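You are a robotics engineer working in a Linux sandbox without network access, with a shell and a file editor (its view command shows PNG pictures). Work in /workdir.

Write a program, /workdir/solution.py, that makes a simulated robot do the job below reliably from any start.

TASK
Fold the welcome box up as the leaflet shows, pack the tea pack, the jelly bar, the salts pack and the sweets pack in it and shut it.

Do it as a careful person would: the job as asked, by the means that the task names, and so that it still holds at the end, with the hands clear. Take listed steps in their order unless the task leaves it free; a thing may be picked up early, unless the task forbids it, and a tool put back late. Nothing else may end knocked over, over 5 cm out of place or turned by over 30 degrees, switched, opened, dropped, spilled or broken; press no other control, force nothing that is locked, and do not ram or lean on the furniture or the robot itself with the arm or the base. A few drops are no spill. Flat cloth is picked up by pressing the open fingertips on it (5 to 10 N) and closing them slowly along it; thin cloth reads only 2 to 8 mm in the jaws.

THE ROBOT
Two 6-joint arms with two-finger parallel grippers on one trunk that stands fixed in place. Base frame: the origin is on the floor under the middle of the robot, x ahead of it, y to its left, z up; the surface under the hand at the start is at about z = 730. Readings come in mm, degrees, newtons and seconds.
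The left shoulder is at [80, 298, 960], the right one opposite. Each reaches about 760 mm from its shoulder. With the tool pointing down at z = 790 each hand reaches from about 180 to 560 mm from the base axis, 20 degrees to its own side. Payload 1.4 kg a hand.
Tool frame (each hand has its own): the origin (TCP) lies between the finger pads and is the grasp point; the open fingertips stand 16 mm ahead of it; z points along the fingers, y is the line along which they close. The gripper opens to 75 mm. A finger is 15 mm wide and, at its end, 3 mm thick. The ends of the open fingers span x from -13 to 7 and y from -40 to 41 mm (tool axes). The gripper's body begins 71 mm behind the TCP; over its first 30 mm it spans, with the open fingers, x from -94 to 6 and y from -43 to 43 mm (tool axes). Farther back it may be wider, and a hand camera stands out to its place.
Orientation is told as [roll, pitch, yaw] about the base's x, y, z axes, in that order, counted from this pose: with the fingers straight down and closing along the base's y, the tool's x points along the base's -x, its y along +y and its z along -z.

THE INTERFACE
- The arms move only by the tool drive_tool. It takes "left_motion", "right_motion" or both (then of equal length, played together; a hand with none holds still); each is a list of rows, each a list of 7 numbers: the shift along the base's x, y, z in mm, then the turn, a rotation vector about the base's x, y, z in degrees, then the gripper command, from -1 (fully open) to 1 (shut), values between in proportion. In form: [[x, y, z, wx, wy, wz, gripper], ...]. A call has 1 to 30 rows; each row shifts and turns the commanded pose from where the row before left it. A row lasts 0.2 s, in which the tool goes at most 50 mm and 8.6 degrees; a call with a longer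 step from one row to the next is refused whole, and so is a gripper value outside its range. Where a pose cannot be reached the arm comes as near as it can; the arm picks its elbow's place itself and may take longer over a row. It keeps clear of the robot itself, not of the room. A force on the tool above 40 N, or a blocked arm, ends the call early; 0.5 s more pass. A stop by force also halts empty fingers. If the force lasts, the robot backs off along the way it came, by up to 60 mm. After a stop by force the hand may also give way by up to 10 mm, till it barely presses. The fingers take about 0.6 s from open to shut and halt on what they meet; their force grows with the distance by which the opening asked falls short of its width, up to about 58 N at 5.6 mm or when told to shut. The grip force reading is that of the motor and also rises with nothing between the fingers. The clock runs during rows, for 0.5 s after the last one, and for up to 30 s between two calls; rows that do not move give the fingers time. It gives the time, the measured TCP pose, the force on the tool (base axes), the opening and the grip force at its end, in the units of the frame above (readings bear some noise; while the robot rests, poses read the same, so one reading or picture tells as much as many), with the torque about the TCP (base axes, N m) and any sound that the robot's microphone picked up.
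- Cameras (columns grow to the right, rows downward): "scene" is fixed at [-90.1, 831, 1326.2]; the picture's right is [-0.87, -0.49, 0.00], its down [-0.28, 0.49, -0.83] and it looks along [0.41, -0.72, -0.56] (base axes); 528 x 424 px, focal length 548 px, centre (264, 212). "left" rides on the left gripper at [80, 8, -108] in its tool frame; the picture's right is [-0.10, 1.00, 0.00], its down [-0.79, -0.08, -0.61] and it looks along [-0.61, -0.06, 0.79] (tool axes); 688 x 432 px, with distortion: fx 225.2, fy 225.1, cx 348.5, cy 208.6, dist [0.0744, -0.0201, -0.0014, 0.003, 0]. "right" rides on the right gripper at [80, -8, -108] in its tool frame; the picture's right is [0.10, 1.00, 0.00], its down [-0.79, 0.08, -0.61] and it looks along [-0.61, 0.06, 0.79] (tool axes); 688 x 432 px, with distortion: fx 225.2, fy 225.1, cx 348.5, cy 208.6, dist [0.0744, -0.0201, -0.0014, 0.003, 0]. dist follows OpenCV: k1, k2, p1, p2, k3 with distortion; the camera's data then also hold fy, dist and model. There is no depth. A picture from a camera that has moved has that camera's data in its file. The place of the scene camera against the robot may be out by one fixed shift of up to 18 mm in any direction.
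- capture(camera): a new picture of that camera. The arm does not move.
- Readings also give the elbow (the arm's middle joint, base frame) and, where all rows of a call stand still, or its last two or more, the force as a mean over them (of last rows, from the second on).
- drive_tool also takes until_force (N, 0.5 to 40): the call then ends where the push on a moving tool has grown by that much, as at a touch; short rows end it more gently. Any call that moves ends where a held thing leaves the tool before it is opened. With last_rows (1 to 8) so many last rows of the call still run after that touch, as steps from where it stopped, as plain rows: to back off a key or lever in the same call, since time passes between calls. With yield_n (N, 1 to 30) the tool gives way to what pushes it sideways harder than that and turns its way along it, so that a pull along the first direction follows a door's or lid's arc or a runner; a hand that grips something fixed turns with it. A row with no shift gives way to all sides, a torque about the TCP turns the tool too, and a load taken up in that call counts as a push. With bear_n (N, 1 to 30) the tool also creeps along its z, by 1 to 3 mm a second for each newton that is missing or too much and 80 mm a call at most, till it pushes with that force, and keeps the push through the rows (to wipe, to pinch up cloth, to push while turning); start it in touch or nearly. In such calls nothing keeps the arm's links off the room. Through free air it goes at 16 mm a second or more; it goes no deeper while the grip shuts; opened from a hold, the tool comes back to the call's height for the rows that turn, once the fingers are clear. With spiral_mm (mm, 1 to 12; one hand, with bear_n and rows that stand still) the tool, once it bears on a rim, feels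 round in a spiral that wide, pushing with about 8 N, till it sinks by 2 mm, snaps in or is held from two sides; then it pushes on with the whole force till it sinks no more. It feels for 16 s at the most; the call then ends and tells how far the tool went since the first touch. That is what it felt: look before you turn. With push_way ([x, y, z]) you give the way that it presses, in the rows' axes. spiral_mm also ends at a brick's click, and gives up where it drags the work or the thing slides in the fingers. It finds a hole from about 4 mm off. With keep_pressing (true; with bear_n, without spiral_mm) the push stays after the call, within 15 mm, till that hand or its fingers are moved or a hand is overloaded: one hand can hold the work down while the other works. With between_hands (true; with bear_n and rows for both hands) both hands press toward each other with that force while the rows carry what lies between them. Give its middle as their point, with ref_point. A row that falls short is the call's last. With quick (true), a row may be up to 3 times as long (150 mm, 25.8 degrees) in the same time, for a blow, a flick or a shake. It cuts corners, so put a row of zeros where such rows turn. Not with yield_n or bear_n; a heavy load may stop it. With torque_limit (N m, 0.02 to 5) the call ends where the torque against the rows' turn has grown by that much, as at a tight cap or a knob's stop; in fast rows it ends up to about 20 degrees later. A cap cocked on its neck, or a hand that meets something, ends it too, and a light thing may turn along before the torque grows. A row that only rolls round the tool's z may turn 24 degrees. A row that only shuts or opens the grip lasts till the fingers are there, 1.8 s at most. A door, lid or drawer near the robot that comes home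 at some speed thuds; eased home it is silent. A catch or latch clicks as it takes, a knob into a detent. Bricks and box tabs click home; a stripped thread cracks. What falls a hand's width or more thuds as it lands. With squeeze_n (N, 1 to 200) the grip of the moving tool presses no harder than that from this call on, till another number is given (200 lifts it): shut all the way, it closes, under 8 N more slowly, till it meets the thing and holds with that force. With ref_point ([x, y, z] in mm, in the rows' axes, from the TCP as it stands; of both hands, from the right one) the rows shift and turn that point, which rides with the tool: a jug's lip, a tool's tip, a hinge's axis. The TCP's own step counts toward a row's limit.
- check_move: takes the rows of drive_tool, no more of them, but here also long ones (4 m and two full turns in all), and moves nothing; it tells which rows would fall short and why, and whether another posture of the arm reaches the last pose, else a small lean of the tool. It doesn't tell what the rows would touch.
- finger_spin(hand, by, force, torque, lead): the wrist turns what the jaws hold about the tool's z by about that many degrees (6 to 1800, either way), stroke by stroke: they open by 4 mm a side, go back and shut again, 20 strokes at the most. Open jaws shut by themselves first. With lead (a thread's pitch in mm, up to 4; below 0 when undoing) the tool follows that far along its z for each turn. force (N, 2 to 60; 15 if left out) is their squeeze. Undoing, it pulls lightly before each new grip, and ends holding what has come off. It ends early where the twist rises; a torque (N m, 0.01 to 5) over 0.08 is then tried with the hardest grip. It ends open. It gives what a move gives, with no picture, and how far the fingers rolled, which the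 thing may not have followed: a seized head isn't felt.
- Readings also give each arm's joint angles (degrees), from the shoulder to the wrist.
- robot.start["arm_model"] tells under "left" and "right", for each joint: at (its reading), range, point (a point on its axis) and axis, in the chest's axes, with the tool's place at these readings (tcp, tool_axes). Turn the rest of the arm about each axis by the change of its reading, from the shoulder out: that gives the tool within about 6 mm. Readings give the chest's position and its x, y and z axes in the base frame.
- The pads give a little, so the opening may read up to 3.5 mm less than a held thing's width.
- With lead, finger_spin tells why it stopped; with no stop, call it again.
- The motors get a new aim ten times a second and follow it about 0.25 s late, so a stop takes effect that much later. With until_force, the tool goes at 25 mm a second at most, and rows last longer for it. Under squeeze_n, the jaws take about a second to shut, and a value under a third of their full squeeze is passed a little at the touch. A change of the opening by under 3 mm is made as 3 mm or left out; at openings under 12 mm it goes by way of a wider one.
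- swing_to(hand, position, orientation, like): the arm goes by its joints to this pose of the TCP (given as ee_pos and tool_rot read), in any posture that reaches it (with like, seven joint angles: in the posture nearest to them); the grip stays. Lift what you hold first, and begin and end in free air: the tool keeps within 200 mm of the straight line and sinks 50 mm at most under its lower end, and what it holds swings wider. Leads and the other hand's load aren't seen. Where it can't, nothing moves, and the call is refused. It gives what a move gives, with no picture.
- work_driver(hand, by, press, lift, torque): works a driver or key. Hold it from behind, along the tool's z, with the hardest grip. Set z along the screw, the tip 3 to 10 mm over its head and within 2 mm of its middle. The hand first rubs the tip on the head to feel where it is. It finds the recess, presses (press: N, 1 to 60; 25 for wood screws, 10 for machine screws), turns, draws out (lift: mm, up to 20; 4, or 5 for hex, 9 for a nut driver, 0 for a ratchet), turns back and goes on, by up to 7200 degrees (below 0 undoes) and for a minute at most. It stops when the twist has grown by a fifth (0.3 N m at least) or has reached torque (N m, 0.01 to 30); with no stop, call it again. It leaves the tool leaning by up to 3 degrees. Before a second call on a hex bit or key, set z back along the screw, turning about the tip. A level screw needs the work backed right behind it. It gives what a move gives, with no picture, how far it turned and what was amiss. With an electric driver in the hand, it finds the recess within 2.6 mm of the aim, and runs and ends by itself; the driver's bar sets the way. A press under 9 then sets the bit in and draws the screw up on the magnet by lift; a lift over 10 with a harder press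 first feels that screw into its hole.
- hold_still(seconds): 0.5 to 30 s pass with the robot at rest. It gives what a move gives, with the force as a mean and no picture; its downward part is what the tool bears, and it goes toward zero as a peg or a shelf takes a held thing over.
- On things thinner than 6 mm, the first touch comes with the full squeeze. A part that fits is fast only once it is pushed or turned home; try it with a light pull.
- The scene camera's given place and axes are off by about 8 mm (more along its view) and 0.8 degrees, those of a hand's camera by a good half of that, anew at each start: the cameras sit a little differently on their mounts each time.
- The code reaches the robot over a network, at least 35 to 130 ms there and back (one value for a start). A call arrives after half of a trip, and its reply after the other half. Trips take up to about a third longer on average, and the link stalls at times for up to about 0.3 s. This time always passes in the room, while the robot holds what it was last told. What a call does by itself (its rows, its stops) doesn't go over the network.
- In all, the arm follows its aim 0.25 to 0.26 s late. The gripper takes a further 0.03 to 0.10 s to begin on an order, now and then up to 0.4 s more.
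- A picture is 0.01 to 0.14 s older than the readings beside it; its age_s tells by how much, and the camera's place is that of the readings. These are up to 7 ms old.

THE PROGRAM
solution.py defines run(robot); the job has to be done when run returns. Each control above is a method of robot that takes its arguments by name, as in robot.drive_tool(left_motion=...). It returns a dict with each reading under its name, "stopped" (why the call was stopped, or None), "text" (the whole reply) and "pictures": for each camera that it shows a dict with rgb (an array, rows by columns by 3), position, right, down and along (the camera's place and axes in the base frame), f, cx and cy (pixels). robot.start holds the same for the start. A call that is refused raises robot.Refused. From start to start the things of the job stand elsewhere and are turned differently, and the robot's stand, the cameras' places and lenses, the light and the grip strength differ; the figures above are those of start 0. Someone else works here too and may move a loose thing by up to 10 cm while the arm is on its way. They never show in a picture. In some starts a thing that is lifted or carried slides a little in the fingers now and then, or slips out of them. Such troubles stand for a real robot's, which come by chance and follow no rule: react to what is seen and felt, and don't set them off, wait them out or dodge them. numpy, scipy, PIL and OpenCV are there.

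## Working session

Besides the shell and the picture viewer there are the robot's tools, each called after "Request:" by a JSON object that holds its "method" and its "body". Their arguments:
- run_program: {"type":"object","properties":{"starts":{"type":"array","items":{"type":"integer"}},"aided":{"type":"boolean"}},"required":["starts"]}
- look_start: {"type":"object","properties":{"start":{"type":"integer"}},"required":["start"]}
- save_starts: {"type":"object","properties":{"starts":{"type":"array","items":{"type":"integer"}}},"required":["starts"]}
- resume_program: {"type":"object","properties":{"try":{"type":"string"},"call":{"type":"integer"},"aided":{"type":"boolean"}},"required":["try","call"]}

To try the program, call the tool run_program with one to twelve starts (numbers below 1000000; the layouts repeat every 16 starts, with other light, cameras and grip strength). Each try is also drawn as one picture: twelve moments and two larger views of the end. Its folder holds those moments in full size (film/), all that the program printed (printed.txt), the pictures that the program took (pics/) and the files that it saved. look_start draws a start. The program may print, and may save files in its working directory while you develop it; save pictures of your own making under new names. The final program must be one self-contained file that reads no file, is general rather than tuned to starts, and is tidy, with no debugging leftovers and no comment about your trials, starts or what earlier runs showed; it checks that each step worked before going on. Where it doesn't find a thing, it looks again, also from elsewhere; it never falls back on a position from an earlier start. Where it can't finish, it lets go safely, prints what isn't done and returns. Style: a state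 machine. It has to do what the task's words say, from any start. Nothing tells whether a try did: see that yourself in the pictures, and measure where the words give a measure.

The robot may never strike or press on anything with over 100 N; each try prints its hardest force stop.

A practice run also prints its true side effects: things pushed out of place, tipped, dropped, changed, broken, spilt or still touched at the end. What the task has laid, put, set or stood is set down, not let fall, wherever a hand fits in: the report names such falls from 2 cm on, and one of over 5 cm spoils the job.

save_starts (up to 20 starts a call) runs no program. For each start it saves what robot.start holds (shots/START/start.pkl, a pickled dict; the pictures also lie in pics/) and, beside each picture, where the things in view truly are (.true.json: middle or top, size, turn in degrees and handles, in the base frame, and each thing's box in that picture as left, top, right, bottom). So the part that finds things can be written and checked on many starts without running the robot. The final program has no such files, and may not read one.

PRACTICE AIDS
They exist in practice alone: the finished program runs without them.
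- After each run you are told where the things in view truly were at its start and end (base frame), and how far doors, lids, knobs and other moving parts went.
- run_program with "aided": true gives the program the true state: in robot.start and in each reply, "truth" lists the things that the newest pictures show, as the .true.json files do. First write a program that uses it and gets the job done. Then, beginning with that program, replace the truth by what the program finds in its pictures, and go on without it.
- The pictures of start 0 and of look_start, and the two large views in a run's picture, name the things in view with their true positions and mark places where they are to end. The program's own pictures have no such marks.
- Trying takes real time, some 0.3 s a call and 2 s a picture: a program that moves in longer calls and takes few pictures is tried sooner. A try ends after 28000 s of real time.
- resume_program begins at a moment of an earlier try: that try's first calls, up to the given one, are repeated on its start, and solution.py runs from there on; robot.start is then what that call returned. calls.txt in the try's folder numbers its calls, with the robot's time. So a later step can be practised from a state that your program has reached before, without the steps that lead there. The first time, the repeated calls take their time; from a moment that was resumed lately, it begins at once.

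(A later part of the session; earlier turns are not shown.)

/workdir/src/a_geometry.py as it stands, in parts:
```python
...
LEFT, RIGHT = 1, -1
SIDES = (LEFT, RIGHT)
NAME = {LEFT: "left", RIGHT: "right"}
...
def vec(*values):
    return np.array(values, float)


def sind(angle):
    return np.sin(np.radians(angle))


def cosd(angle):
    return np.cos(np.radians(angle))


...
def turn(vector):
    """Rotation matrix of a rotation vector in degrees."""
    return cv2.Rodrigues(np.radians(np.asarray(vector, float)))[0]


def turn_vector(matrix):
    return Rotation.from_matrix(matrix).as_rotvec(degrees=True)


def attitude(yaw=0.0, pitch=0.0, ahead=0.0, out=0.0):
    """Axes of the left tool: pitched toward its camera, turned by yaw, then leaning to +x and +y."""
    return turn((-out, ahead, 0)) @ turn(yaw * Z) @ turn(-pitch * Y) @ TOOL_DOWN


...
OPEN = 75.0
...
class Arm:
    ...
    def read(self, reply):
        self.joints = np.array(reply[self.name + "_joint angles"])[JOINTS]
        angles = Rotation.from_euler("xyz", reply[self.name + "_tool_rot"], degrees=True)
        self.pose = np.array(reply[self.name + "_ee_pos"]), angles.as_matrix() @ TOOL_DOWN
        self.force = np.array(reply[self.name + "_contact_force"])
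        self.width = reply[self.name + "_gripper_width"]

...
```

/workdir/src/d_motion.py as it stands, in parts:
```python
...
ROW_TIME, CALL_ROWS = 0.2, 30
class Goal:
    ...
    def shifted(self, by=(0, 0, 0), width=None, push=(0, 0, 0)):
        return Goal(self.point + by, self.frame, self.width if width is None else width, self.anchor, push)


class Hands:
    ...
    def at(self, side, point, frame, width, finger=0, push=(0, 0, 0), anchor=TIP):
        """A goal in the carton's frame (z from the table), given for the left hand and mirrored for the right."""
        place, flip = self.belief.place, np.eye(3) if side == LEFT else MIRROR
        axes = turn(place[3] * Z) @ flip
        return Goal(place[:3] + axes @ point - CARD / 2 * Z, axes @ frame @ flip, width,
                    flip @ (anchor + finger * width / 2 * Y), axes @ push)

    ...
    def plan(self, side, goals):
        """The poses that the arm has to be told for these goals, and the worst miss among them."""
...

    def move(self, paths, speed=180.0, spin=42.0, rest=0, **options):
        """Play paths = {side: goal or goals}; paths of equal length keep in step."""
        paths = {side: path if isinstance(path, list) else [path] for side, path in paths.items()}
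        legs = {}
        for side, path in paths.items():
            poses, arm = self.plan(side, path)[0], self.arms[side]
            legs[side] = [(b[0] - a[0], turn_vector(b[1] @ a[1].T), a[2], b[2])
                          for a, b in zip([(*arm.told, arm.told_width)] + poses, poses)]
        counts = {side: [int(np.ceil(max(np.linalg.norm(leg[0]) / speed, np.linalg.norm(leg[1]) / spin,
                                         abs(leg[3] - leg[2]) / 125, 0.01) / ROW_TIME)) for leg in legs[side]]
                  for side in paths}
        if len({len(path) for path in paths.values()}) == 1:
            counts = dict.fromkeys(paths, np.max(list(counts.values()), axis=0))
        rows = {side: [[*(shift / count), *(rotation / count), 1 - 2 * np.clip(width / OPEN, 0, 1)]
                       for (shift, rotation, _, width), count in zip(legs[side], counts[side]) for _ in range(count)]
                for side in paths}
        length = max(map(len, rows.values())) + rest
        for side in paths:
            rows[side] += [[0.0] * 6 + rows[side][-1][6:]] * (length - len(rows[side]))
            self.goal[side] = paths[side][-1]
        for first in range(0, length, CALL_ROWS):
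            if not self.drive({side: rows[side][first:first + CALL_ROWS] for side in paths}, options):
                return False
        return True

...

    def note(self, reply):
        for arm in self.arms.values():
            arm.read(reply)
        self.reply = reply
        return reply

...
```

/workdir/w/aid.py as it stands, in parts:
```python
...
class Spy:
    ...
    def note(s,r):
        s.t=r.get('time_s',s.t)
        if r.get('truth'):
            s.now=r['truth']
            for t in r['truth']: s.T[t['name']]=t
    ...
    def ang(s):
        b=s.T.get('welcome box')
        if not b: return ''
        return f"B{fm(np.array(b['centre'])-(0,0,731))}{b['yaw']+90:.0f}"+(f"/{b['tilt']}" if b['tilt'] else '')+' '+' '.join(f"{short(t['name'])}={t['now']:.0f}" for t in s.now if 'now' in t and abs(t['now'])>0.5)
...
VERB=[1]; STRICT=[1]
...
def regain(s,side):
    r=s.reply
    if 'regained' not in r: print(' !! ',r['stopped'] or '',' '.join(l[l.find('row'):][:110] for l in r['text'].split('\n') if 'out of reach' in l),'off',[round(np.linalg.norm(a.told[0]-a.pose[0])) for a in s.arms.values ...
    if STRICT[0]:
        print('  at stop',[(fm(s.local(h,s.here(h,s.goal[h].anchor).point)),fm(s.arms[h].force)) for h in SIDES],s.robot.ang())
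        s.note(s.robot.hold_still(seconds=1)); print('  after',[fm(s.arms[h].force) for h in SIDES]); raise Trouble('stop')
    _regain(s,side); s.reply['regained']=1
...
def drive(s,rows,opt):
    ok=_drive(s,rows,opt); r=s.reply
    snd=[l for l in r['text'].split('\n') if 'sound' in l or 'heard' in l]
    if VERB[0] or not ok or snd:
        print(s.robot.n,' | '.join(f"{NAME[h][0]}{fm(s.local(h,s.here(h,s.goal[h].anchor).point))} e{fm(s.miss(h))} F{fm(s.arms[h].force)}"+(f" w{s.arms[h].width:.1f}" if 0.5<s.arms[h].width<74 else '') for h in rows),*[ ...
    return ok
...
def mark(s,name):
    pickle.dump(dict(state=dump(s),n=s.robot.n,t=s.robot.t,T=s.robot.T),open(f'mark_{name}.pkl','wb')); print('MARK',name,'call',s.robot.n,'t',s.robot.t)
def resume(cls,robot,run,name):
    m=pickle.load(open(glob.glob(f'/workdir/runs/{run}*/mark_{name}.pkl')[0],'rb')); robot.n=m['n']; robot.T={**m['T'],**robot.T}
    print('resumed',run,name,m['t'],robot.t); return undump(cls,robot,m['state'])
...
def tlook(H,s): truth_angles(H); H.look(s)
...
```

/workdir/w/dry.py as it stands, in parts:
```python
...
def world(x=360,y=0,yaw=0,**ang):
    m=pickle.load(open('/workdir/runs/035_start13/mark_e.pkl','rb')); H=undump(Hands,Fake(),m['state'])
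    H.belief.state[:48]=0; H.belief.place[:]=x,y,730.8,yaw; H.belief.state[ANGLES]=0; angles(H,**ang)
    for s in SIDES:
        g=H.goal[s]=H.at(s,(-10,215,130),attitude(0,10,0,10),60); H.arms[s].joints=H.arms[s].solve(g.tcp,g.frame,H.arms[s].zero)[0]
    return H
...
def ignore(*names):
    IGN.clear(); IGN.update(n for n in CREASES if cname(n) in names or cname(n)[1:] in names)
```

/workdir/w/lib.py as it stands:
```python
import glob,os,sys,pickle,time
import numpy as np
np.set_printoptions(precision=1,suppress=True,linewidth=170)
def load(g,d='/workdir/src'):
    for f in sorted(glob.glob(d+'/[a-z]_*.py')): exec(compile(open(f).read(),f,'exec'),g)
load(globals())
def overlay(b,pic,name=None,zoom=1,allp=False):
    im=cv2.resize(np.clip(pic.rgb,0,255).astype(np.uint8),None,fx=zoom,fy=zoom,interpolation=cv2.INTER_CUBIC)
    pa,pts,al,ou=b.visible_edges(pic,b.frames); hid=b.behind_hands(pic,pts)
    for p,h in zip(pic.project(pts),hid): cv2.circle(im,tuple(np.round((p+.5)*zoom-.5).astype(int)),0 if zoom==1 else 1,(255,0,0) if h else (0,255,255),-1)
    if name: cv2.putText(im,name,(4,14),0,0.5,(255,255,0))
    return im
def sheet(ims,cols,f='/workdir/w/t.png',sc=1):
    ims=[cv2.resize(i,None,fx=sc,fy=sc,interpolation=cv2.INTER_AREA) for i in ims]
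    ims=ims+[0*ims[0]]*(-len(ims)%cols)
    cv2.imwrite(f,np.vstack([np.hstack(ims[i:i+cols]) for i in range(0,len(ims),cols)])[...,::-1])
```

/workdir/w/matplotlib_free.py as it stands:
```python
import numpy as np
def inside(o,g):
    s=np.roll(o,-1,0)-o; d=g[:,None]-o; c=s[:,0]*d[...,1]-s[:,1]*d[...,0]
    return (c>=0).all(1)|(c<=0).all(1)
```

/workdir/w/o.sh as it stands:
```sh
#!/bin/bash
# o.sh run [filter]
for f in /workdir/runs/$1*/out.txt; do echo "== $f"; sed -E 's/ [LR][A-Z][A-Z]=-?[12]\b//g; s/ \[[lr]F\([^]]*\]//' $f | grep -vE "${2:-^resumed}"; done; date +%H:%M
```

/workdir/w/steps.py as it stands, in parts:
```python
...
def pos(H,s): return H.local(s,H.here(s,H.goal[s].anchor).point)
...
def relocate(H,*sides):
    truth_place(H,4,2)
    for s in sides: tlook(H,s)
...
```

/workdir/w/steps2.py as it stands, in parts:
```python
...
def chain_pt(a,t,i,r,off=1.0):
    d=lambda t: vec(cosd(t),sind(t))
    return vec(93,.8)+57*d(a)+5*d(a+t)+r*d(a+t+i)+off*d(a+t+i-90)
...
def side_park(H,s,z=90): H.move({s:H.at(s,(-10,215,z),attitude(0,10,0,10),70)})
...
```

View /workdir/runs/044_start13/film.png

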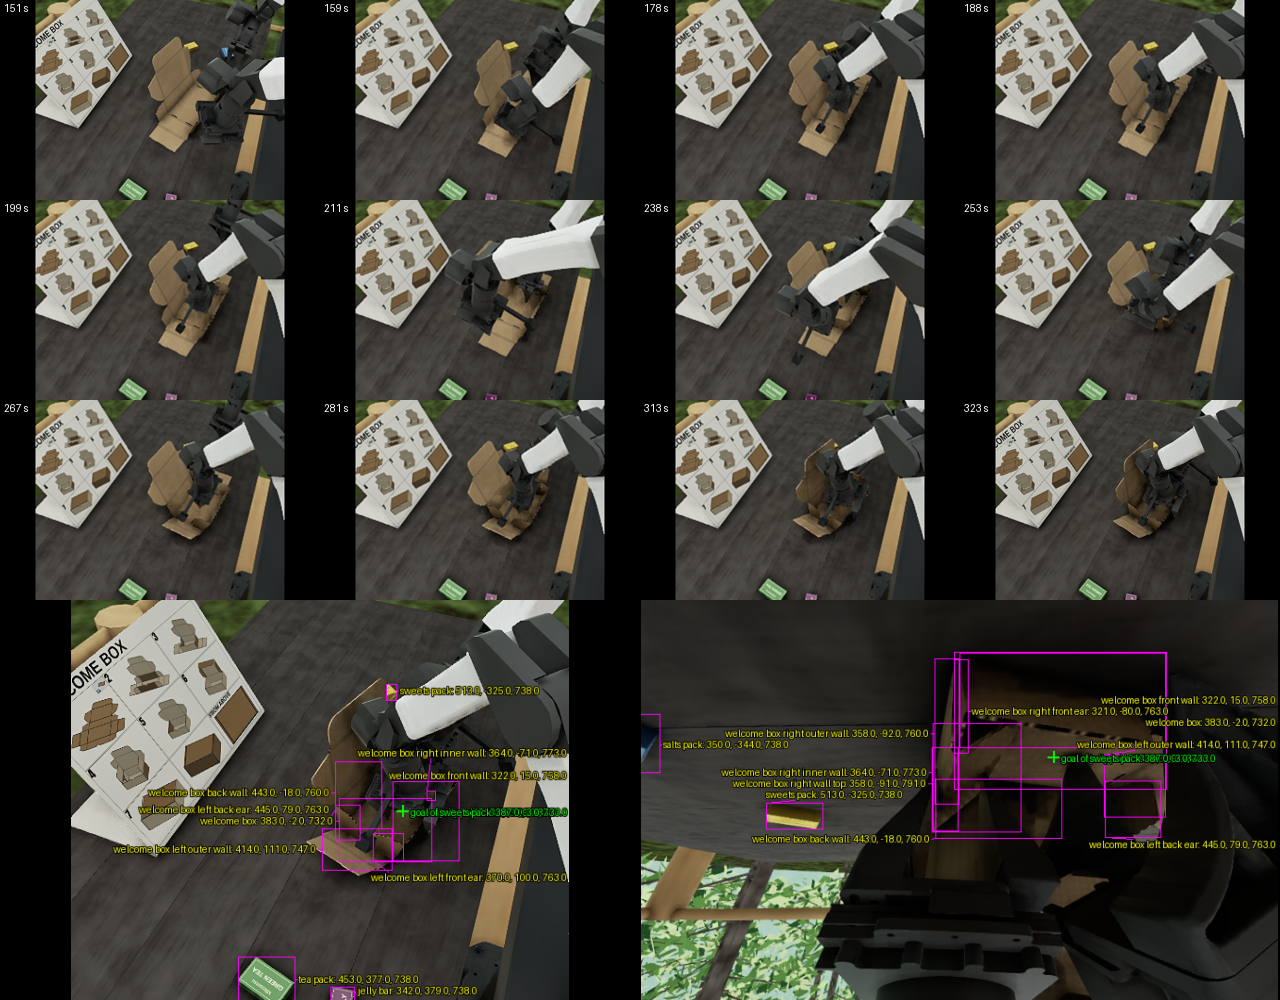

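```bash
cd /workdir; w/o.sh 040 | tail -32 | cut -c1-190; sed -n 1,35p w/steps.py; sed -n 141p w/steps.py; sed -n 157,159p w/steps.py; cat w/t15.py
```

```text
114 r(-57 69 44) e(-4 0 0) F(0 -1 1) w50.4 B(394 -7 0)-13 RFE=82 FW=92 RBE=85 BW=78
115 r(-79 111 82) e(0 2 -1) F(1 0 -1) w50.4 B(394 -7 0)-13 FW=82 RFE=82 BW=78 RBE=85
nudge B(394 -7 0)-13 FW=82 RFE=82 BW=78 RBE=85
MARK n call 115 t 200.4
116 r(-12 215 90) e(-2 1 0) F(-1 -1 1) w70.3 B(394 -7 0)-13 FW=82 BW=78 RFE=82
catch RIW 6.6 5.3
rest B(394 -7 0)-13 FW=81 BW=77 ROW=36 RFE=82 RBE=85
MARK s1 call 125 t 218.2
126 r(-16 220 47) e(-1 0 2) F(0 -1 1) B(394 -7 0)-13 FW=81 BW=77 ROW=36 RFE=82
127 r(-15 188 53) e(0 0 1) F(0 -1 -2) B(394 -7 0)-13 FW=81 BW=77 ROW=36 RFE=82
128 r(-16 91 108) e(-1 0 1) F(-1 -1 0) B(394 -7 0)-13 RIW=4 FW=79 RWT=5 BW=77 RFE=89 ROW=88 RBE=89 RLW=-28
129 r(-15 70 107) e(0 1 3) F(-1 0 1) w10.1 B(394 -7 0)-13 RIW=12 RWT=13 FW=79 BW=77 RFE=94 ROW=91 RBE=93 RLW=-28
130 r(-17 54 98) e(-2 2 3) F(0 -2 2) w25.0 B(394 -7 0)-13 RIW=14 RWT=28 FW=79 RFE=96 ROW=92 BW=77 RBE=95 RLW=-28
131 r(-18 45 91) e(-2 4 7) F(0 -3 4) w44.9 B(394 -7 0)-13 RIW=11 RWT=36 FW=79 RFE=119 ROW=96 RBE=114 BW=77
132 r(-17 44 71) e(-2 -1 -1) F(1 0 2) w55.0 B(394 -7 0)-13 RWT=56 RIW=15 RFE=105 ROW=94 FW=76 RBE=106 BW=75
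133 r(-16 44 58) e(-2 -2 -1) F(-1 0 2) w55.0 B(394 -7 0)-13 RWT=51 RIW=41 ROW=93 RFE=102 FW=76 RBE=103 BW=75
134 r(-16 52 44) e(-2 -5 -1) F(1 1 1) w48.0 B(394 -7 0)-13 RWT=35 RIW=83 ROW=92 RFE=96 RBE=96 FW=76 BW=74
135 r(-14 58 38) e(0 -4 4) F(-1 0 4) w40.1 B(394 -7 0)-13 RIW=96 RWT=32 ROW=89 RFE=89 RBE=89 FW=76 BW=74
136 r(-14 64 36) e(1 0 11) F(-1 0 9) w31.2 B(394 -7 0)-13 RIW=107 RWT=27 ROW=90 RFE=90 RBE=89 FW=76 BW=74
137 r(-14 73 36) e(2 2 15) F(-4 -3 12) w22.3 B(394 -7 0)-13 RWT=27 RIW=116 ROW=90 RFE=90 RBE=90 FW=76 BW=75
138 r(-14 86 35) e(2 5 16) F(-2 -2 13) w16.3 B(394 -7 0)-13 RWT=35 RIW=118 ROW=90 RFE=90 RBE=90 FW=77 BW=76
139 r(-13 90 35) e(2 0 16) F(-3 -2 9) w6.0 B(394 -7 0)-13 RWT=49 RIW=127 ROW=90 RFE=90 RBE=90 FW=78 BW=77
pinched B(394 -7 0)-13 RWT=49 RIW=127 ROW=90 RFE=90 RBE=90 FW=78 BW=77
MARK p call 139 t 237.5
140 r(-15 90 34) e(0 1 15) F(-4 -2 16) w5.8 B(395 -7 0)-13 RWT=53 RIW=125 ROW=90 RFE=90 RBE=90 FW=79 BW=78
141 r(-14 90 34) e(1 0 15) F(-5 -3 10) w5.8 B(395 -7 0)-13 RWT=54 RIW=124 ROW=90 RFE=90 RBE=90 FW=80 BW=79
142 r(-12 83 29) e(5 7 10) F(0 1 1) w23.8 B(395 -7 0)-12 RIW=112 RWT=39 ROW=90 RFE=89 RBE=89 FW=80 BW=79
143 r(-18 91 98) e(-2 0 -2) F(0 0 0) w23.8 B(395 -7 0)-12 RIW=72 FW=80 RWT=28 BW=79 RFE=82 ROW=51 RBE=85 RLW=-28
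144  look r 98/216 d (0 0 0) P (396 -5 731 -12) FW~80 BW~79 RFE~82 RBE~85 RLW~-28 ROW~51 RWT~28 RIW~72 | B(395 -7 0)-12 RIW=72 FW=80 RWT=28 BW=79 RFE=82 ROW=51 RBE=85 RLW=-28
rest B(395 -7 0)-12 RIW=72 FW=80 RWT=28 BW=79 RFE=82 ROW=51 RBE=85 RLW=-28
MARK s2 call 144 t 244.4
13:09
from aid import *
REST=attitude(0,15,0,10)
def pos(H,s): return H.local(s,H.here(s,H.goal[s].anchor).point)
def holder(H,o,p,R,F=20,f=(0,0),look=True):
    H.move({o:H.at(o,(*p,80),R,0)})
    if look: tlook(H,o)
    H.move({o:[H.at(o,(*p,15),R,0),H.at(o,(*p,0),R,0),H.at(o,(*p,1.6),R,0,push=(*f,-F))]},speed=110)
def pry(H,s,name,p,front,C,L,zs,lam2=14,w=60):
    p=vec(*p,0); d=X if front else -Y; fg=-1 if front else 1
    def att(y,pt,lam): return attitude(-90-y,pt,-lam,0) if front else attitude(y,pt,0,lam)
    R=att(-8,-3,5); A=lambda q,f=(0,0,0): H.at(s,q,R,w,fg,push=f)
    H.move({s:A(p-d*10+25*Z)}); tlook(H,s); o=f'pry {name} C{C}'
    H.move({s:[A(p-d*10+Z),A(p-d*10+Z,-2*Z),A(p-2*d+Z,-2*Z),A(p-2*d+Z,(C+.5)*d-2*Z)]},speed=60); z0=pos(H,s)[2]; o+=f' e{fm(pos(H,s)-p)}'
    gs=[]
    for y,pt,lam in((-8,12,5),(-8,25,5),(3,25,lam2)): R=att(y,pt,lam); gs.append(A(p,(C+.5)*d-1.5*Z))
    H.move({s:gs},speed=80); o+=f' roll{T(H,name)}'
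    for z in zs:
        H.move({s:[A(p+z*Z+d*z*z/2/L,C*d)]},speed=60)
        o+=f' | {(pos(H,s)-p)@d:.0f} z{pos(H,s)[2]-z0:.1f} a{T(H,*([name] if name[1:]!="IW" else [name[0]+x for x in("OW","WT","IW")]))}'
    H.move({s:[A(p+z*Z+d*z*z/2/L),A(p-d*14+z*Z)]},speed=150); print(o,'->',H.robot.ang())
def press(H,s,direction,tol=1.0,n=4):
    """carry on until the anchor has got to its goal along direction"""
    goal=H.goal[s]; d=H.at(s,Z,np.eye(3),0,push=direction).push; extra=0
    for _ in range(n):
        m=-H.miss(s)@d
        if m<tol: break
        extra+=m; H.move({s:goal.shifted(extra*d,push=goal.push)},speed=60); H.goal[s]=goal
    return extra
def shift_pack(H,s,name,to):
    t=H.robot.T[name]; y=wrap(t['yaw']+s*30,180)-s*30; R=attitude(y); c=vec(*t['centre'][:2],t['centre'][2]-8.5); A=vec(0,0,16); to=vec(*to,730)
    H.move({s:[Goal(c+90*Z,R,70,A),Goal(c+30*Z,R,70,A)]}); H.settle(s)
    H.move({s:[Goal(c+3*Z,R,70,A),Goal(c+3*Z,R,t['size'][1]-4,A)]},rest=2); print(name,H.arms[s].width)
    w=t['size'][1]-4
    H.move({s:[Goal(c+25*Z,R,w,A),Goal(to+25*Z,R,w,A),Goal(to+3*Z,R,w,A),Goal(to+3*Z,R,60,A),Goal(to+90*Z,R,60,A)]})
def drag(H,x,y,yaw,F=4,spot=(-10,110)):
def wait(H,t): H.note(H.robot.hold_still(seconds=t))
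def relocate(H,*sides):
    truth_place(H,4,2)
    for s in sides: tlook(H,s)
from dry import *
import itertools; MID=vec(-1,0,14.5)
H=world(360,0,0,FW=80,BW=72); s=LEFT; TOL[0]=40
def score(g,names):
    j,m=H.arms[s].solve(g.tcp,g.frame,J); mg=np.minimum(j-H.arms[s].limits[:,0],H.arms[s].limits[:,1]-j).min()
    if m>1 or mg<8: return -99,''
    c=clash(H,g.tcp,g.frame,0); c={k:v for k,v in c.items() if k[:3]!='tip' and k not in('fin/table','fin/LWT','fin/LIW') and not k.endswith('base')}
    k=min(c,key=c.get) if c else ''; return c.get(k,40),k
J=H.arms[s].joints
import dry
src=open('dry.py').read(); exec(src[src.index('def clash'):src.index('def axis')].replace('/2+8','/2+30'))
a=72; end=1; r=vec(cosd(a),0,sind(a)); n=vec(-sind(a),0,cosd(a)); ignore('LBE','LOW')
for e in(-25,30,90,146):
    angles(H,LBE=max(e,0)); out=[]
    eh=Y*cosd(e)+n*sind(e); t=n*cosd(e)-Y*sind(e)
    for yaw,pitch,lean in itertools.product((0,-20,-40,-90),(25,32,40,48),(-15,10,20,30,40,50)):
        R=attitude(yaw,pitch,lean if yaw==-90 else 0,0 if yaw==-90 else lean)
        g=H.at(s,vec(56,90.5,.8)+28*r+38*eh-6*t,R,0,anchor=MID); v,k=score(g,0); out.append((round(v),yaw,pitch,lean,k))
    print(e,sorted(out)[::-1][:7])
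```

View /workdir/w/leaf.png

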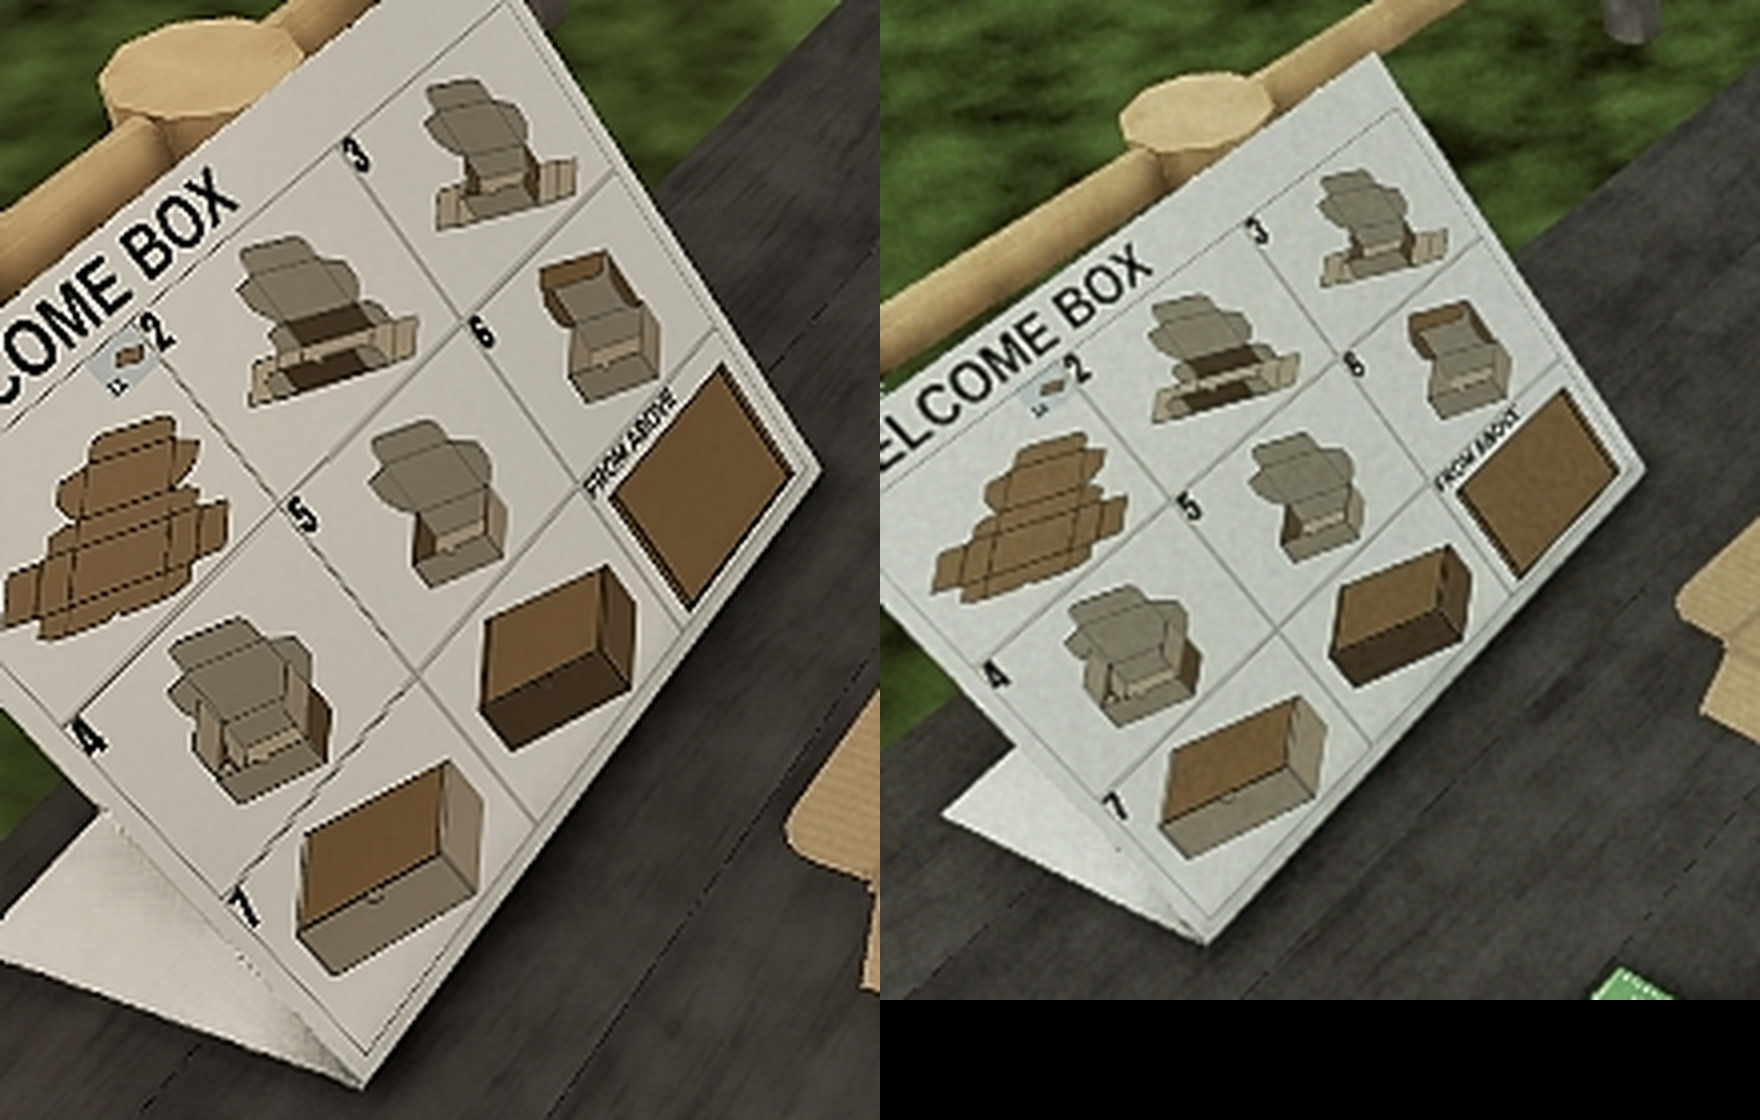

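```bash
cd /workdir; python - <<'E'
s=open('src/d_motion.py').read()
a=s.index('    def move(self, paths'); b=s.index('    def note(self, reply)')
new='''    def move(self, paths, speed=180.0, spin=42.0, rest=0, persist=3, **options):
        """Play paths = {side: goal or goals}; paths of equal length keep in step. False if it was cut short."""
        paths = {side: path if isinstance(path, list) else [path] for side, path in paths.items()}
        legs = {}
        for side, path in paths.items():
            poses, arm = self.plan(side, path)[0], self.arms[side]
            legs[side] = [(b[0] - a[0], turn_vector(b[1] @ a[1].T), a[2], b[2])
                          for a, b in zip([(*arm.told, arm.told_width)] + poses, poses)]
        counts = {side: [int(np.ceil(max(np.linalg.norm(leg[0]) / speed, np.linalg.norm(leg[1]) / spin,
                                         abs(leg[3] - leg[2]) / 125, 0.01) / ROW_TIME)) for leg in legs[side]]
                  for side in paths}
        if len({len(path) for path in paths.values()}) == 1:
            counts = dict.fromkeys(paths, np.max(list(counts.values()), axis=0))
        rows = {side: [[*(shift / count), *(rotation / count), 1 - 2 * np.clip(width / OPEN, 0, 1)]
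                       for (shift, rotation, _, width), count in zip(legs[side], counts[side]) for _ in range(count)]
                for side in paths}
        length = max(map(len, rows.values())) + rest
        for side in paths:
            rows[side] += [[0.0] * 6 + rows[side][-1][6:]] * (length - len(rows[side]))
            self.goal[side] = paths[side][-1]
        for first in range(0, length, CALL_ROWS):
            if self.drive({side: rows[side][first:first + CALL_ROWS] for side in paths}, options):
                continue
            self.press_again([side for side in SIDES if side not in paths])
            if not (self.let_slip and persist):
                return False
            row = first + int(re.search(r"row (\\d+)", self.let_slip).group(1))
            left = {side: path[min(np.searchsorted(np.cumsum(counts[side]), row), len(path) - 1):]
                    for side, path in paths.items()}
            return self.move(left, speed, spin, rest, persist - 1, **options)
        return True

    def press_again(self, sides):
        """A stop takes the push off a hand that holds the carton down."""
        for side in sides:
            goal = self.goal[side]
            if self.was_stopped and np.linalg.norm(goal.push) > 1:
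                self.move({side: goal}, speed=100, persist=0)

    def drive(self, rows, options):
        """One call of drive_tool; False if it was stopped or fell short."""
        motions = {NAME[side] + "_motion": np.array(rows[side], float).tolist() for side in rows}
        reply = self.note(self.robot.drive_tool(**motions, **options))
        self.was_stopped = bool(reply["stopped"])
        self.let_slip = reply["stopped"] if "left the tool" in (reply["stopped"] or "") else None
        short = [side for side in rows if NAME[side] + " hand out of reach" in reply["text"]]
        for side, arm in self.arms.items():
            for row in rows.get(side, []):
                arm.told = arm.told[0] + row[:3], turn(row[3:6]) @ arm.told[1]
                arm.told_width = (1 - row[6]) * OPEN / 2
            if self.was_stopped:
                arm.told = arm.pose
        for side in rows:
            if side in short or self.was_stopped and not self.let_slip:
                self.regain(side)
        return not (short or self.was_stopped)

'''
open('src/d_motion.py','w').write(s[:a]+new+s[b:])
s=open('src/a_geometry.py').read()
open('src/a_geometry.py','w').write('import re\n\n'+s)
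s=open('w/aid.py').read()
s=s.replace("    if VERB[0] or not ok or snd:\n","    if s.let_slip: print(' ! slip',s.let_slip[:18])\n    if VERB[0] or not ok or snd:\n")
open('w/aid.py','w').write(s)
E
cat >> w/steps2.py <<'E'
def straddle(H,o,y=28,F=15,out=0,x=-4,down=True):
    R=attitude(-90,25,0,out); A=lambda x,z,w,f=0: H.at(o,(x,y,z),R,w,1,push=-f*Z)
    if down:
        H.move({o:A(x-4,110,75)}); tlook(H,o)
        H.move({o:A(x-4,22,75)},speed=110); H.move({o:[A(x,0,75),A(x,1.6,75,F)]},speed=80)
    x=pos(H,o)[0]; H.move({o:[A(x,1.6,w,F) for w in np.linspace(75,x+57,5)[1:]]},speed=20)
def roll_side(H,s,x=-15,a0=36):
    def A(p,lean,w,f=(0,0),pitch=25): return H.at(s,vec(x,*p),attitude(0,pitch,0,lean),w,-1,push=(0,*f))
    def K(a,t,i,lean,w=None,f=0,r=45,down=0):
        p=chain_pt(a,t,i,r)
        if w is None: w=(94.5-p[0])/cosd(lean)
        return A(p,lean,w,f*vec(cosd(a+t+i+90),sind(a+t+i+90))-(0,down))
    H.move({s:[A((215,85),55,70),A((220,45),58,0)]})
    H.move({s:[A(chain_pt(a0,0,0,45,14),58,0)]},speed=100)
    H.move({s:[K(a0+15,0,0,58,0,.3),K(72,2,2,55,0,.6),K(88,5,4,50,0,1)]},speed=70)
    for k in ((91,12,10,45,10,2),(91,28,12,42,25,2.5),(91,45,12,38,45,2.5),(90,62,12,35,52,2.5),(90,70,12,35,None,3,33,1),(90,80,12,35,None,4,20,3),(90,88,10,35,None,4,10,8),(90,90,10,35,None,4,8,14)):
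        H.move({s:K(*k)},speed=50)
    mark(H,'v')
    for k in ((90,90,20,28,None,7,14,6),(90,90,35,18,None,7,19,2),(90,90,52,8,None,5,24),(90,90,68,2,None,3,30),(90,90,80,0,None,1,36)):
        H.move({s:K(*k)},speed=40)
    G=lambda w,z=19: H.at(s,vec(x,90.5,z),attitude(0,25,0,0),w)
    H.move({s:G(12)},speed=30,rest=2)
    H.move({s:G(0)},rest=4); print('pinched',H.robot.ang()); mark(H,'p')
    H.move({s:H.goal[s].shifted(push=-8*Z)},rest=4,speed=40); H.move({s:G(0)},speed=40)
    H.move({s:G(24)},rest=2); H.move({s:G(24,100)},speed=100); tlook(H,s); print('rest',H.robot.ang())
E
cat > solution.py <<'E'
import sys; sys.path.insert(0,'/workdir/w')
from steps2 import *
@main
def run(robot,st):
    H=resume(Hands,robot,'044_start13','b'); VERB[0]=1
    relocate(H,RIGHT); g=H.goal[LEFT]; p=pos(H,LEFT); print(p)
    straddle(H,LEFT,y=p[1],down=False); roll_side(H,RIGHT); mark(H,'s2')
E
```

```text
(no output)
```

Request:
{"method": "resume_program", "body": {"try": "044_start13", "call": 167, "aided": true}}

```text
start 13: the program ran to its end; ended at 312 s after 4 calls; force stops 0; side effects: welcome box is still touched; welcome box front is still touched; picture: runs/045_start13/film.png
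truly, at the start (base frame, mm): welcome box middle [361.0, -5.0, 731.0], turned -91.0 degrees; tea pack middle [442.0, 287.0, 738.0], turned -10.0 degrees; welcome box inside top [365.0, -6.0, 732.0], turned -91.0 degrees; jelly bar middle [342.0, 247.0, 738.0], turned -78.0 degrees; salts pack middle [350.0, -344.0, 738.0], turned 119.0 degrees; sweets pack middle [513.0, -325.0, 738.0], turned 50.0 degrees; welcome box right wall top middle [358.0, -158.0, 731.0], turned to 0.0 degrees (shut 90.0, open 0.0); welcome box right outer wall middle [359.0, -127.0, 731.0], turned to -0.0 degrees (shut 90.0, open 0.0); welcome box right inner wall middle [358.0, -189.0, 731.0], turned to 0.0 degrees (shut 90.0, open 0.0); welcome box right back ear middle [442.0, -122.0, 731.0], turned to 0.0 degrees (shut 90.0, open 0.0); welcome box right front ear middle [276.0, -120.0, 731.0], turned to -0.0 degrees (shut 90.0, open 0.0); welcome box left front ear middle [280.0, 111.0, 731.0], turned to -0.0 degrees (shut 90.0, open 0.0); welcome box left outer wall middle [363.0, 116.0, 731.0], turned to -0.0 degrees (shut 90.0, open 0.0); welcome box left wall top middle [363.0, 147.0, 731.0], turned to 0.0 degrees (shut 90.0, open 0.0); welcome box left inner wall middle [364.0, 178.0, 731.0], turned to 0.0 degrees (shut 90.0, open 0.0); welcome box back wall middle [445.0, -7.0, 731.0], turned to -0.0 degrees (shut 90.0, open 0.0)
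truly, at the end (base frame, mm): welcome box middle [381.0, -3.0, 731.0], turned -106.0 degrees; tea pack middle [453.0, 377.0, 738.0], turned -11.0 degrees; welcome box inside top [385.0, -4.0, 732.0], turned -106.0 degrees; jelly bar middle [342.0, 379.0, 738.0], turned -78.0 degrees; salts pack middle [350.0, -344.0, 738.0], turned 119.0 degrees; sweets pack middle [513.0, -325.0, 738.0], turned 50.0 degrees; welcome box front wall middle [327.0, 13.0, 759.0], turned to 90.2 degrees (shut 90.0, open 0.0); welcome box left front ear middle [377.0, 95.0, 758.0], turned to 85.8 degrees (shut 90.0, open 0.0); welcome box right inner wall middle [333.0, -166.0, 777.0], turned to 1.1 degrees (shut 90.0, open 0.0); welcome box left outer wall middle [414.0, 110.0, 745.0], turned to 30.3 degrees (shut 90.0, open 0.0); welcome box left back ear middle [443.0, 77.0, 762.0], turned to 80.8 degrees (shut 90.0, open 0.0); welcome box back wall middle [440.0, -21.0, 759.0], turned to 79.5 degrees (shut 90.0, open 0.0); welcome box right wall top middle [340.0, -142.0, 761.0], turned to 1.0 degrees (shut 90.0, open 0.0); welcome box left wall top middle [422.0, 136.0, 761.0], turned to 1.0 degrees (shut 90.0, open 0.0); welcome box right front ear middle [325.0, -83.0, 758.0], turned to 85.8 degrees (shut 90.0, open 0.0); welcome box right outer wall middle [347.0, -116.0, 745.0], turned to 30.3 degrees (shut 90.0, open 0.0)
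truly, parts that move: welcome box right wall top turns from 90 (shut) to 0 (open) degrees: 0 at the start, 0 to 1.1 on the way, 1 at the end; welcome box right outer wall turns from 90 (shut) to 0 (open) degrees: -0 at the start, -0 to 36.6 on the way, 30.3 at the end; welcome box right inner wall turns from 90 (shut) to 0 (open) degrees: 0 at the start, 0 to 1.2 on the way, 1.1 at the end; welcome box right back ear turns from 90 (shut) to 0 (open) degrees: 0 at the start, 0 to 81.8 on the way, 81.7 at the end; welcome box right front ear turns from 90 (shut) to 0 (open) degrees: -0 at the start, -0 to 85.8 on the way, 85.8 at the end; welcome box left front ear turns from 90 (shut) to 0 (open) degrees: -0 at the start, -0 to 85.8 on the way, 85.8 at the end; welcome box left outer wall turns from 90 (shut) to 0 (open) degrees: -0 at the start, -0 to 35.2 on the way, 30.3 at the end; welcome box left wall top turns from 90 (shut) to 0 (open) degrees: 0 at the start, 0 to 1.1 on the way, 1 at the end
```

```bash
cd /workdir; w/o.sh 045 | sed -E 's/ (LFE|LBE|LOW|RLW)=-?[0-9]+//g'
```

```text
== /workdir/runs/045_start13/out.txt
168  look r 155/241 d (0 1 1) P (382 -1 731 -16) FW~75 BW~81 LFE~80 LBE~81 LOW~34 RFE~80 RBE~82 RLW~-18 ROW~36 | B(382 -4 0)-16 FW=74 BW=80 RFE=80
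[-8.  26.6  0.2]
169 l(-13 27 0) e(-5 2 -2) F(-2 0 13) w49.9 B(381 -3 0)-16 FW=90 BW=80 RFE=86
 !!   row 5 (row 5: the arm would meet the robot's body; short by 9.0 mm and 6.0 degrees) off [60, 30]
  at stop [('(-13 27 0)', '(-2 0 15)'), ('(-5 231 64)', '(1 0 0)')] B(381 -3 0)-16 FW=90 BW=80 RFE=86 ROW=30
  after ['(-1 1 14)', '(0 -1 0)']
Trouble stop ['run:7', 'roll_side:337', 'move:87']
13:17
```

```bash
cd /workdir; python - <<'E'
s=open('w/steps2.py').read()
i=s.rindex('def roll_side')
t=s[i:].replace("H.move({s:[A((215,85),55,70),A((220,45),58,0)]})","H.move({s:[A((207,85),55,70,pitch=15),A((207,48),58,0,pitch=15)]})").replace("58,0)]},speed=100)","58,0,pitch=20)]},speed=100)")
open('w/steps2.py','w').write(s[:i]+t)
E
sed -i 's/roll_side(H,RIGHT)/roll_side(H,RIGHT,x=0,a0=30)/' solution.py
cat > w/t13.py <<'E'
from dry import *; from steps2 import *
TOL[0]=3; H=world(381,-3,-16,FW=90,BW=80,FE=86,BE=82,OW=30); ignore('ROW','RIW','RWT','RFE','RBE','FW')
straddle(H,LEFT); side_park(H,RIGHT); roll_side(H,RIGHT,x=0,a0=30)
E
python w/t13.py
```

```text
pinched 
rest 
```

Request:
{"method": "resume_program", "body": {"try": "044_start13", "call": 167, "aided": true}}

```text
start 13: the program ran to its end; ended at 325 s after 13 calls; force stops 0; side effects: welcome box right inner is still touched; picture: runs/046_start13/film.png
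truly, at the start (base frame, mm): welcome box middle [361.0, -5.0, 731.0], turned -91.0 degrees; tea pack middle [442.0, 287.0, 738.0], turned -10.0 degrees; welcome box inside top [365.0, -6.0, 732.0], turned -91.0 degrees; jelly bar middle [342.0, 247.0, 738.0], turned -78.0 degrees; salts pack middle [350.0, -344.0, 738.0], turned 119.0 degrees; sweets pack middle [513.0, -325.0, 738.0], turned 50.0 degrees; welcome box right wall top middle [358.0, -158.0, 731.0], turned to 0.0 degrees (shut 90.0, open 0.0); welcome box right outer wall middle [359.0, -127.0, 731.0], turned to -0.0 degrees (shut 90.0, open 0.0); welcome box right inner wall middle [358.0, -189.0, 731.0], turned to 0.0 degrees (shut 90.0, open 0.0); welcome box right back ear middle [442.0, -122.0, 731.0], turned to 0.0 degrees (shut 90.0, open 0.0); welcome box right front ear middle [276.0, -120.0, 731.0], turned to -0.0 degrees (shut 90.0, open 0.0); welcome box left front ear middle [280.0, 111.0, 731.0], turned to -0.0 degrees (shut 90.0, open 0.0); welcome box left outer wall middle [363.0, 116.0, 731.0], turned to -0.0 degrees (shut 90.0, open 0.0); welcome box left wall top middle [363.0, 147.0, 731.0], turned to 0.0 degrees (shut 90.0, open 0.0); welcome box left inner wall middle [364.0, 178.0, 731.0], turned to 0.0 degrees (shut 90.0, open 0.0); welcome box back wall middle [445.0, -7.0, 731.0], turned to -0.0 degrees (shut 90.0, open 0.0)
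truly, at the end (base frame, mm): welcome box middle [390.0, 2.0, 731.0], turned -107.0 degrees; tea pack middle [453.0, 377.0, 738.0], turned -11.0 degrees; welcome box inside top [393.0, 1.0, 732.0], turned -107.0 degrees; jelly bar middle [342.0, 379.0, 738.0], turned -78.0 degrees; sweets pack middle [513.0, -325.0, 738.0], turned 50.0 degrees; welcome box right inner wall middle [367.0, -73.0, 790.0], turned to 52.7 degrees (shut 90.0, open 0.0); welcome box front wall middle [333.0, 19.0, 759.0], turned to 83.2 degrees (shut 90.0, open 0.0); welcome box right wall top middle [358.0, -101.0, 788.0], turned to 52.5 degrees (shut 90.0, open 0.0); welcome box right outer wall middle [360.0, -95.0, 759.0], turned to 74.2 degrees (shut 90.0, open 0.0); welcome box right back ear middle [398.0, -98.0, 762.0], turned to 85.5 degrees (shut 90.0, open 0.0); welcome box right front ear middle [329.0, -76.0, 761.0], turned to 86.8 degrees (shut 90.0, open 0.0); welcome box left front ear middle [384.0, 103.0, 761.0], turned to 80.9 degrees (shut 90.0, open 0.0); welcome box right lid wing middle [439.0, -123.0, 841.0], turned to -18.1 degrees (shut 90.0, open 0.0); welcome box back wall middle [448.0, -16.0, 759.0], turned to 78.6 degrees (shut 90.0, open 0.0); welcome box left outer wall middle [424.0, 115.0, 746.0], turned to 30.5 degrees (shut 90.0, open 0.0); welcome box left back ear middle [453.0, 81.0, 762.0], turned to 80.8 degrees (shut 90.0, open 0.0)
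truly, parts that move: welcome box right wall top turns from 90 (shut) to 0 (open) degrees: 0 at the start, 0 to 70.7 on the way, 52.5 at the end; welcome box right outer wall turns from 90 (shut) to 0 (open) degrees: -0 at the start, -0 to 91.2 on the way, 74.2 at the end; welcome box right inner wall turns from 90 (shut) to 0 (open) degrees: 0 at the start, -1.8 to 70.5 on the way, 52.7 at the end; welcome box right back ear turns from 90 (shut) to 0 (open) degrees: 0 at the start, 0 to 100.3 on the way, 85.5 at the end; welcome box right front ear turns from 90 (shut) to 0 (open) degrees: -0 at the start, -0 to 116.9 on the way, 86.8 at the end; welcome box left front ear turns from 90 (shut) to 0 (open) degrees: -0 at the start, -0 to 86 on the way, 80.9 at the end; welcome box left outer wall turns from 90 (shut) to 0 (open) degrees: -0 at the start, -0 to 33.7 on the way, 30.5 at the end; welcome box left wall top turns from 90 (shut) to 0 (open) degrees: 0 at the start, 0 to 1.1 on the way, 1 at the end
```

```bash
cd /workdir; w/o.sh 046 | sed -E 's/ (LFE|LBE|LOW|RLW)=-?[0-9]+//g'
```

```text
== /workdir/runs/046_start13/out.txt
168  look r 156/241 d (0 1 1) P (382 -1 731 -16) FW~75 BW~81 LFE~80 LBE~81 LOW~34 RFE~80 RBE~82 RLW~-18 ROW~35 | B(382 -4 0)-16 FW=74 BW=80 RFE=80
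[-8.1 26.2  0.1]
169 l(-14 27 0) e(-5 2 -2) F(-2 1 14) w49.9 B(381 -3 0)-16 FW=90 BW=79 RFE=86
170 r(1 210 48) e(0 -3 0) F(1 0 0) B(381 -3 0)-16 FW=90 BW=79 ROW=32 RFE=86
171 r(1 194 41) e(0 -2 -1) F(0 0 0) B(381 -3 0)-16 FW=90 ROW=32 BW=79 RBE=82
172 r(-2 91 108) e(-2 0 1) F(0 0 0) B(381 -3 0)-16 RIW=4 FW=90 RWT=5 ROW=89 RBE=89 RFE=90
173 r(-1 74 108) e(-1 1 3) F(-3 -1 1) w10.1 B(381 -3 0)-16 RIW=12 FW=90 RWT=13 ROW=90 RBE=91 RFE=90
174 r(-2 60 100) e(-2 2 3) F(0 -2 1) w25.0 B(381 -3 0)-16 RIW=14 FW=90 RWT=27 ROW=90 RBE=92 RFE=90
175 r(-1 50 97) e(-1 1 11) F(-6 -6 13) w45.4 B(381 -3 0)-16 RWT=38 FW=90 ROW=91 RBE=93 RFE=105
176 r(-1 42 93) e(0 3 19) F(-11 -10 21) w52.1 B(381 -3 0)-16 RIW=9 RWT=71 FW=90 ROW=91 RBE=100 RFE=117
177 r(-1 46 90) e(2 10 25) F(-10 -8 21) w46.6 B(381 -3 0)-16 RIW=15 RWT=71 FW=90 ROW=91 RBE=100 RFE=117
178 r(3 56 74) e(6 10 15) F(-2 1 12) w31.7 B(381 -3 0)-16 RWT=59 RIW=70 FW=90 ROW=90 RBE=94 RFE=90
 !!  stopped in row 4 (right hand): the arm was blocked (hand on something outside); the commanded pose is now the measured one  off [0, 0]
  at stop [('(-8 23 4)', '(0 0 0)'), ('(7 56 76)', '(-1 0 2)')] B(390 2 0)-17 RIW=53 FW=84 RWT=53 ROW=74 RBE=86 RFE=87 BW=79
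  after ['(0 -1 0)', '(0 1 2)']
Trouble stop ['run:7', 'roll_side:341', 'move:87']
13:19
```

```bash
cd /workdir; cat >> w/steps2.py <<'E'
def roll_side(H,s,x=-8,a0=36):
    def A(p,lean,w,f=(0,0),pitch=25,x=x): return H.at(s,vec(x,*p),attitude(0,pitch,0,lean),w,-1,push=(0,*f))
    def K(a,t,i,lean,w=None,f=0,r=45,down=0,y=94.5):
        p=chain_pt(a,t,i,r)
        if w is None: w=(y-p[0])/cosd(lean)
        return A(p,lean,w,f*vec(cosd(a+t+i+90),sind(a+t+i+90))-(0,down))
    H.move({s:[A((207,85),55,70,pitch=15,x=0),A((207,48),58,0,pitch=15,x=0)]})
    H.move({s:[A(chain_pt(a0,0,0,45,14),58,0,pitch=20,x=0)]},speed=100)
    H.move({s:[K(a0+15,0,0,58,0,.3),K(72,2,2,50,0,.6),K(88,5,4,42,0,1),K(91,12,10,35,0,2),K(91,28,12,28,0,2.5),K(91,42,12,20,0,2.5)]},speed=70)
    for k in ((91,48,12,18,None,2.5,45,0,101),(90,58,12,32,None,2.5,45,0,99),(90,65,12,35,None,3,33,1),(90,75,12,35,None,4,20,3),(90,85,10,35,None,4,11,8),(90,90,10,35,None,4,9,14),(90,90,10,35,None,4,8,20)):
        H.move({s:K(*k)},speed=50)
    mark(H,'v')
    for k in ((90,90,20,28,None,7,14,6),(90,90,35,18,None,7,19,2),(90,90,52,8,None,5,24),(90,90,68,2,None,3,30),(90,90,80,0,None,1,36)):
        H.move({s:K(*k)},speed=40)
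    G=lambda w,z=19: H.at(s,vec(x,90.5,z),attitude(0,25,0,0),w)
    H.move({s:G(12)},speed=30,rest=2)
    H.move({s:G(0)},rest=4); print('pinched',H.robot.ang()); mark(H,'p')
    H.move({s:H.goal[s].shifted(push=-8*Z)},rest=4,speed=40); H.move({s:G(0)},speed=40)
    H.move({s:G(24)},rest=2); H.move({s:G(24,100)},speed=100); tlook(H,s); print('rest',H.robot.ang())
E
sed -i 's/x=0,a0=30/a0=32/' solution.py; sed -i 's/x=0,a0=30/a0=32/' w/t13.py; python w/t13.py
```

```text
pinched 
rest 
```

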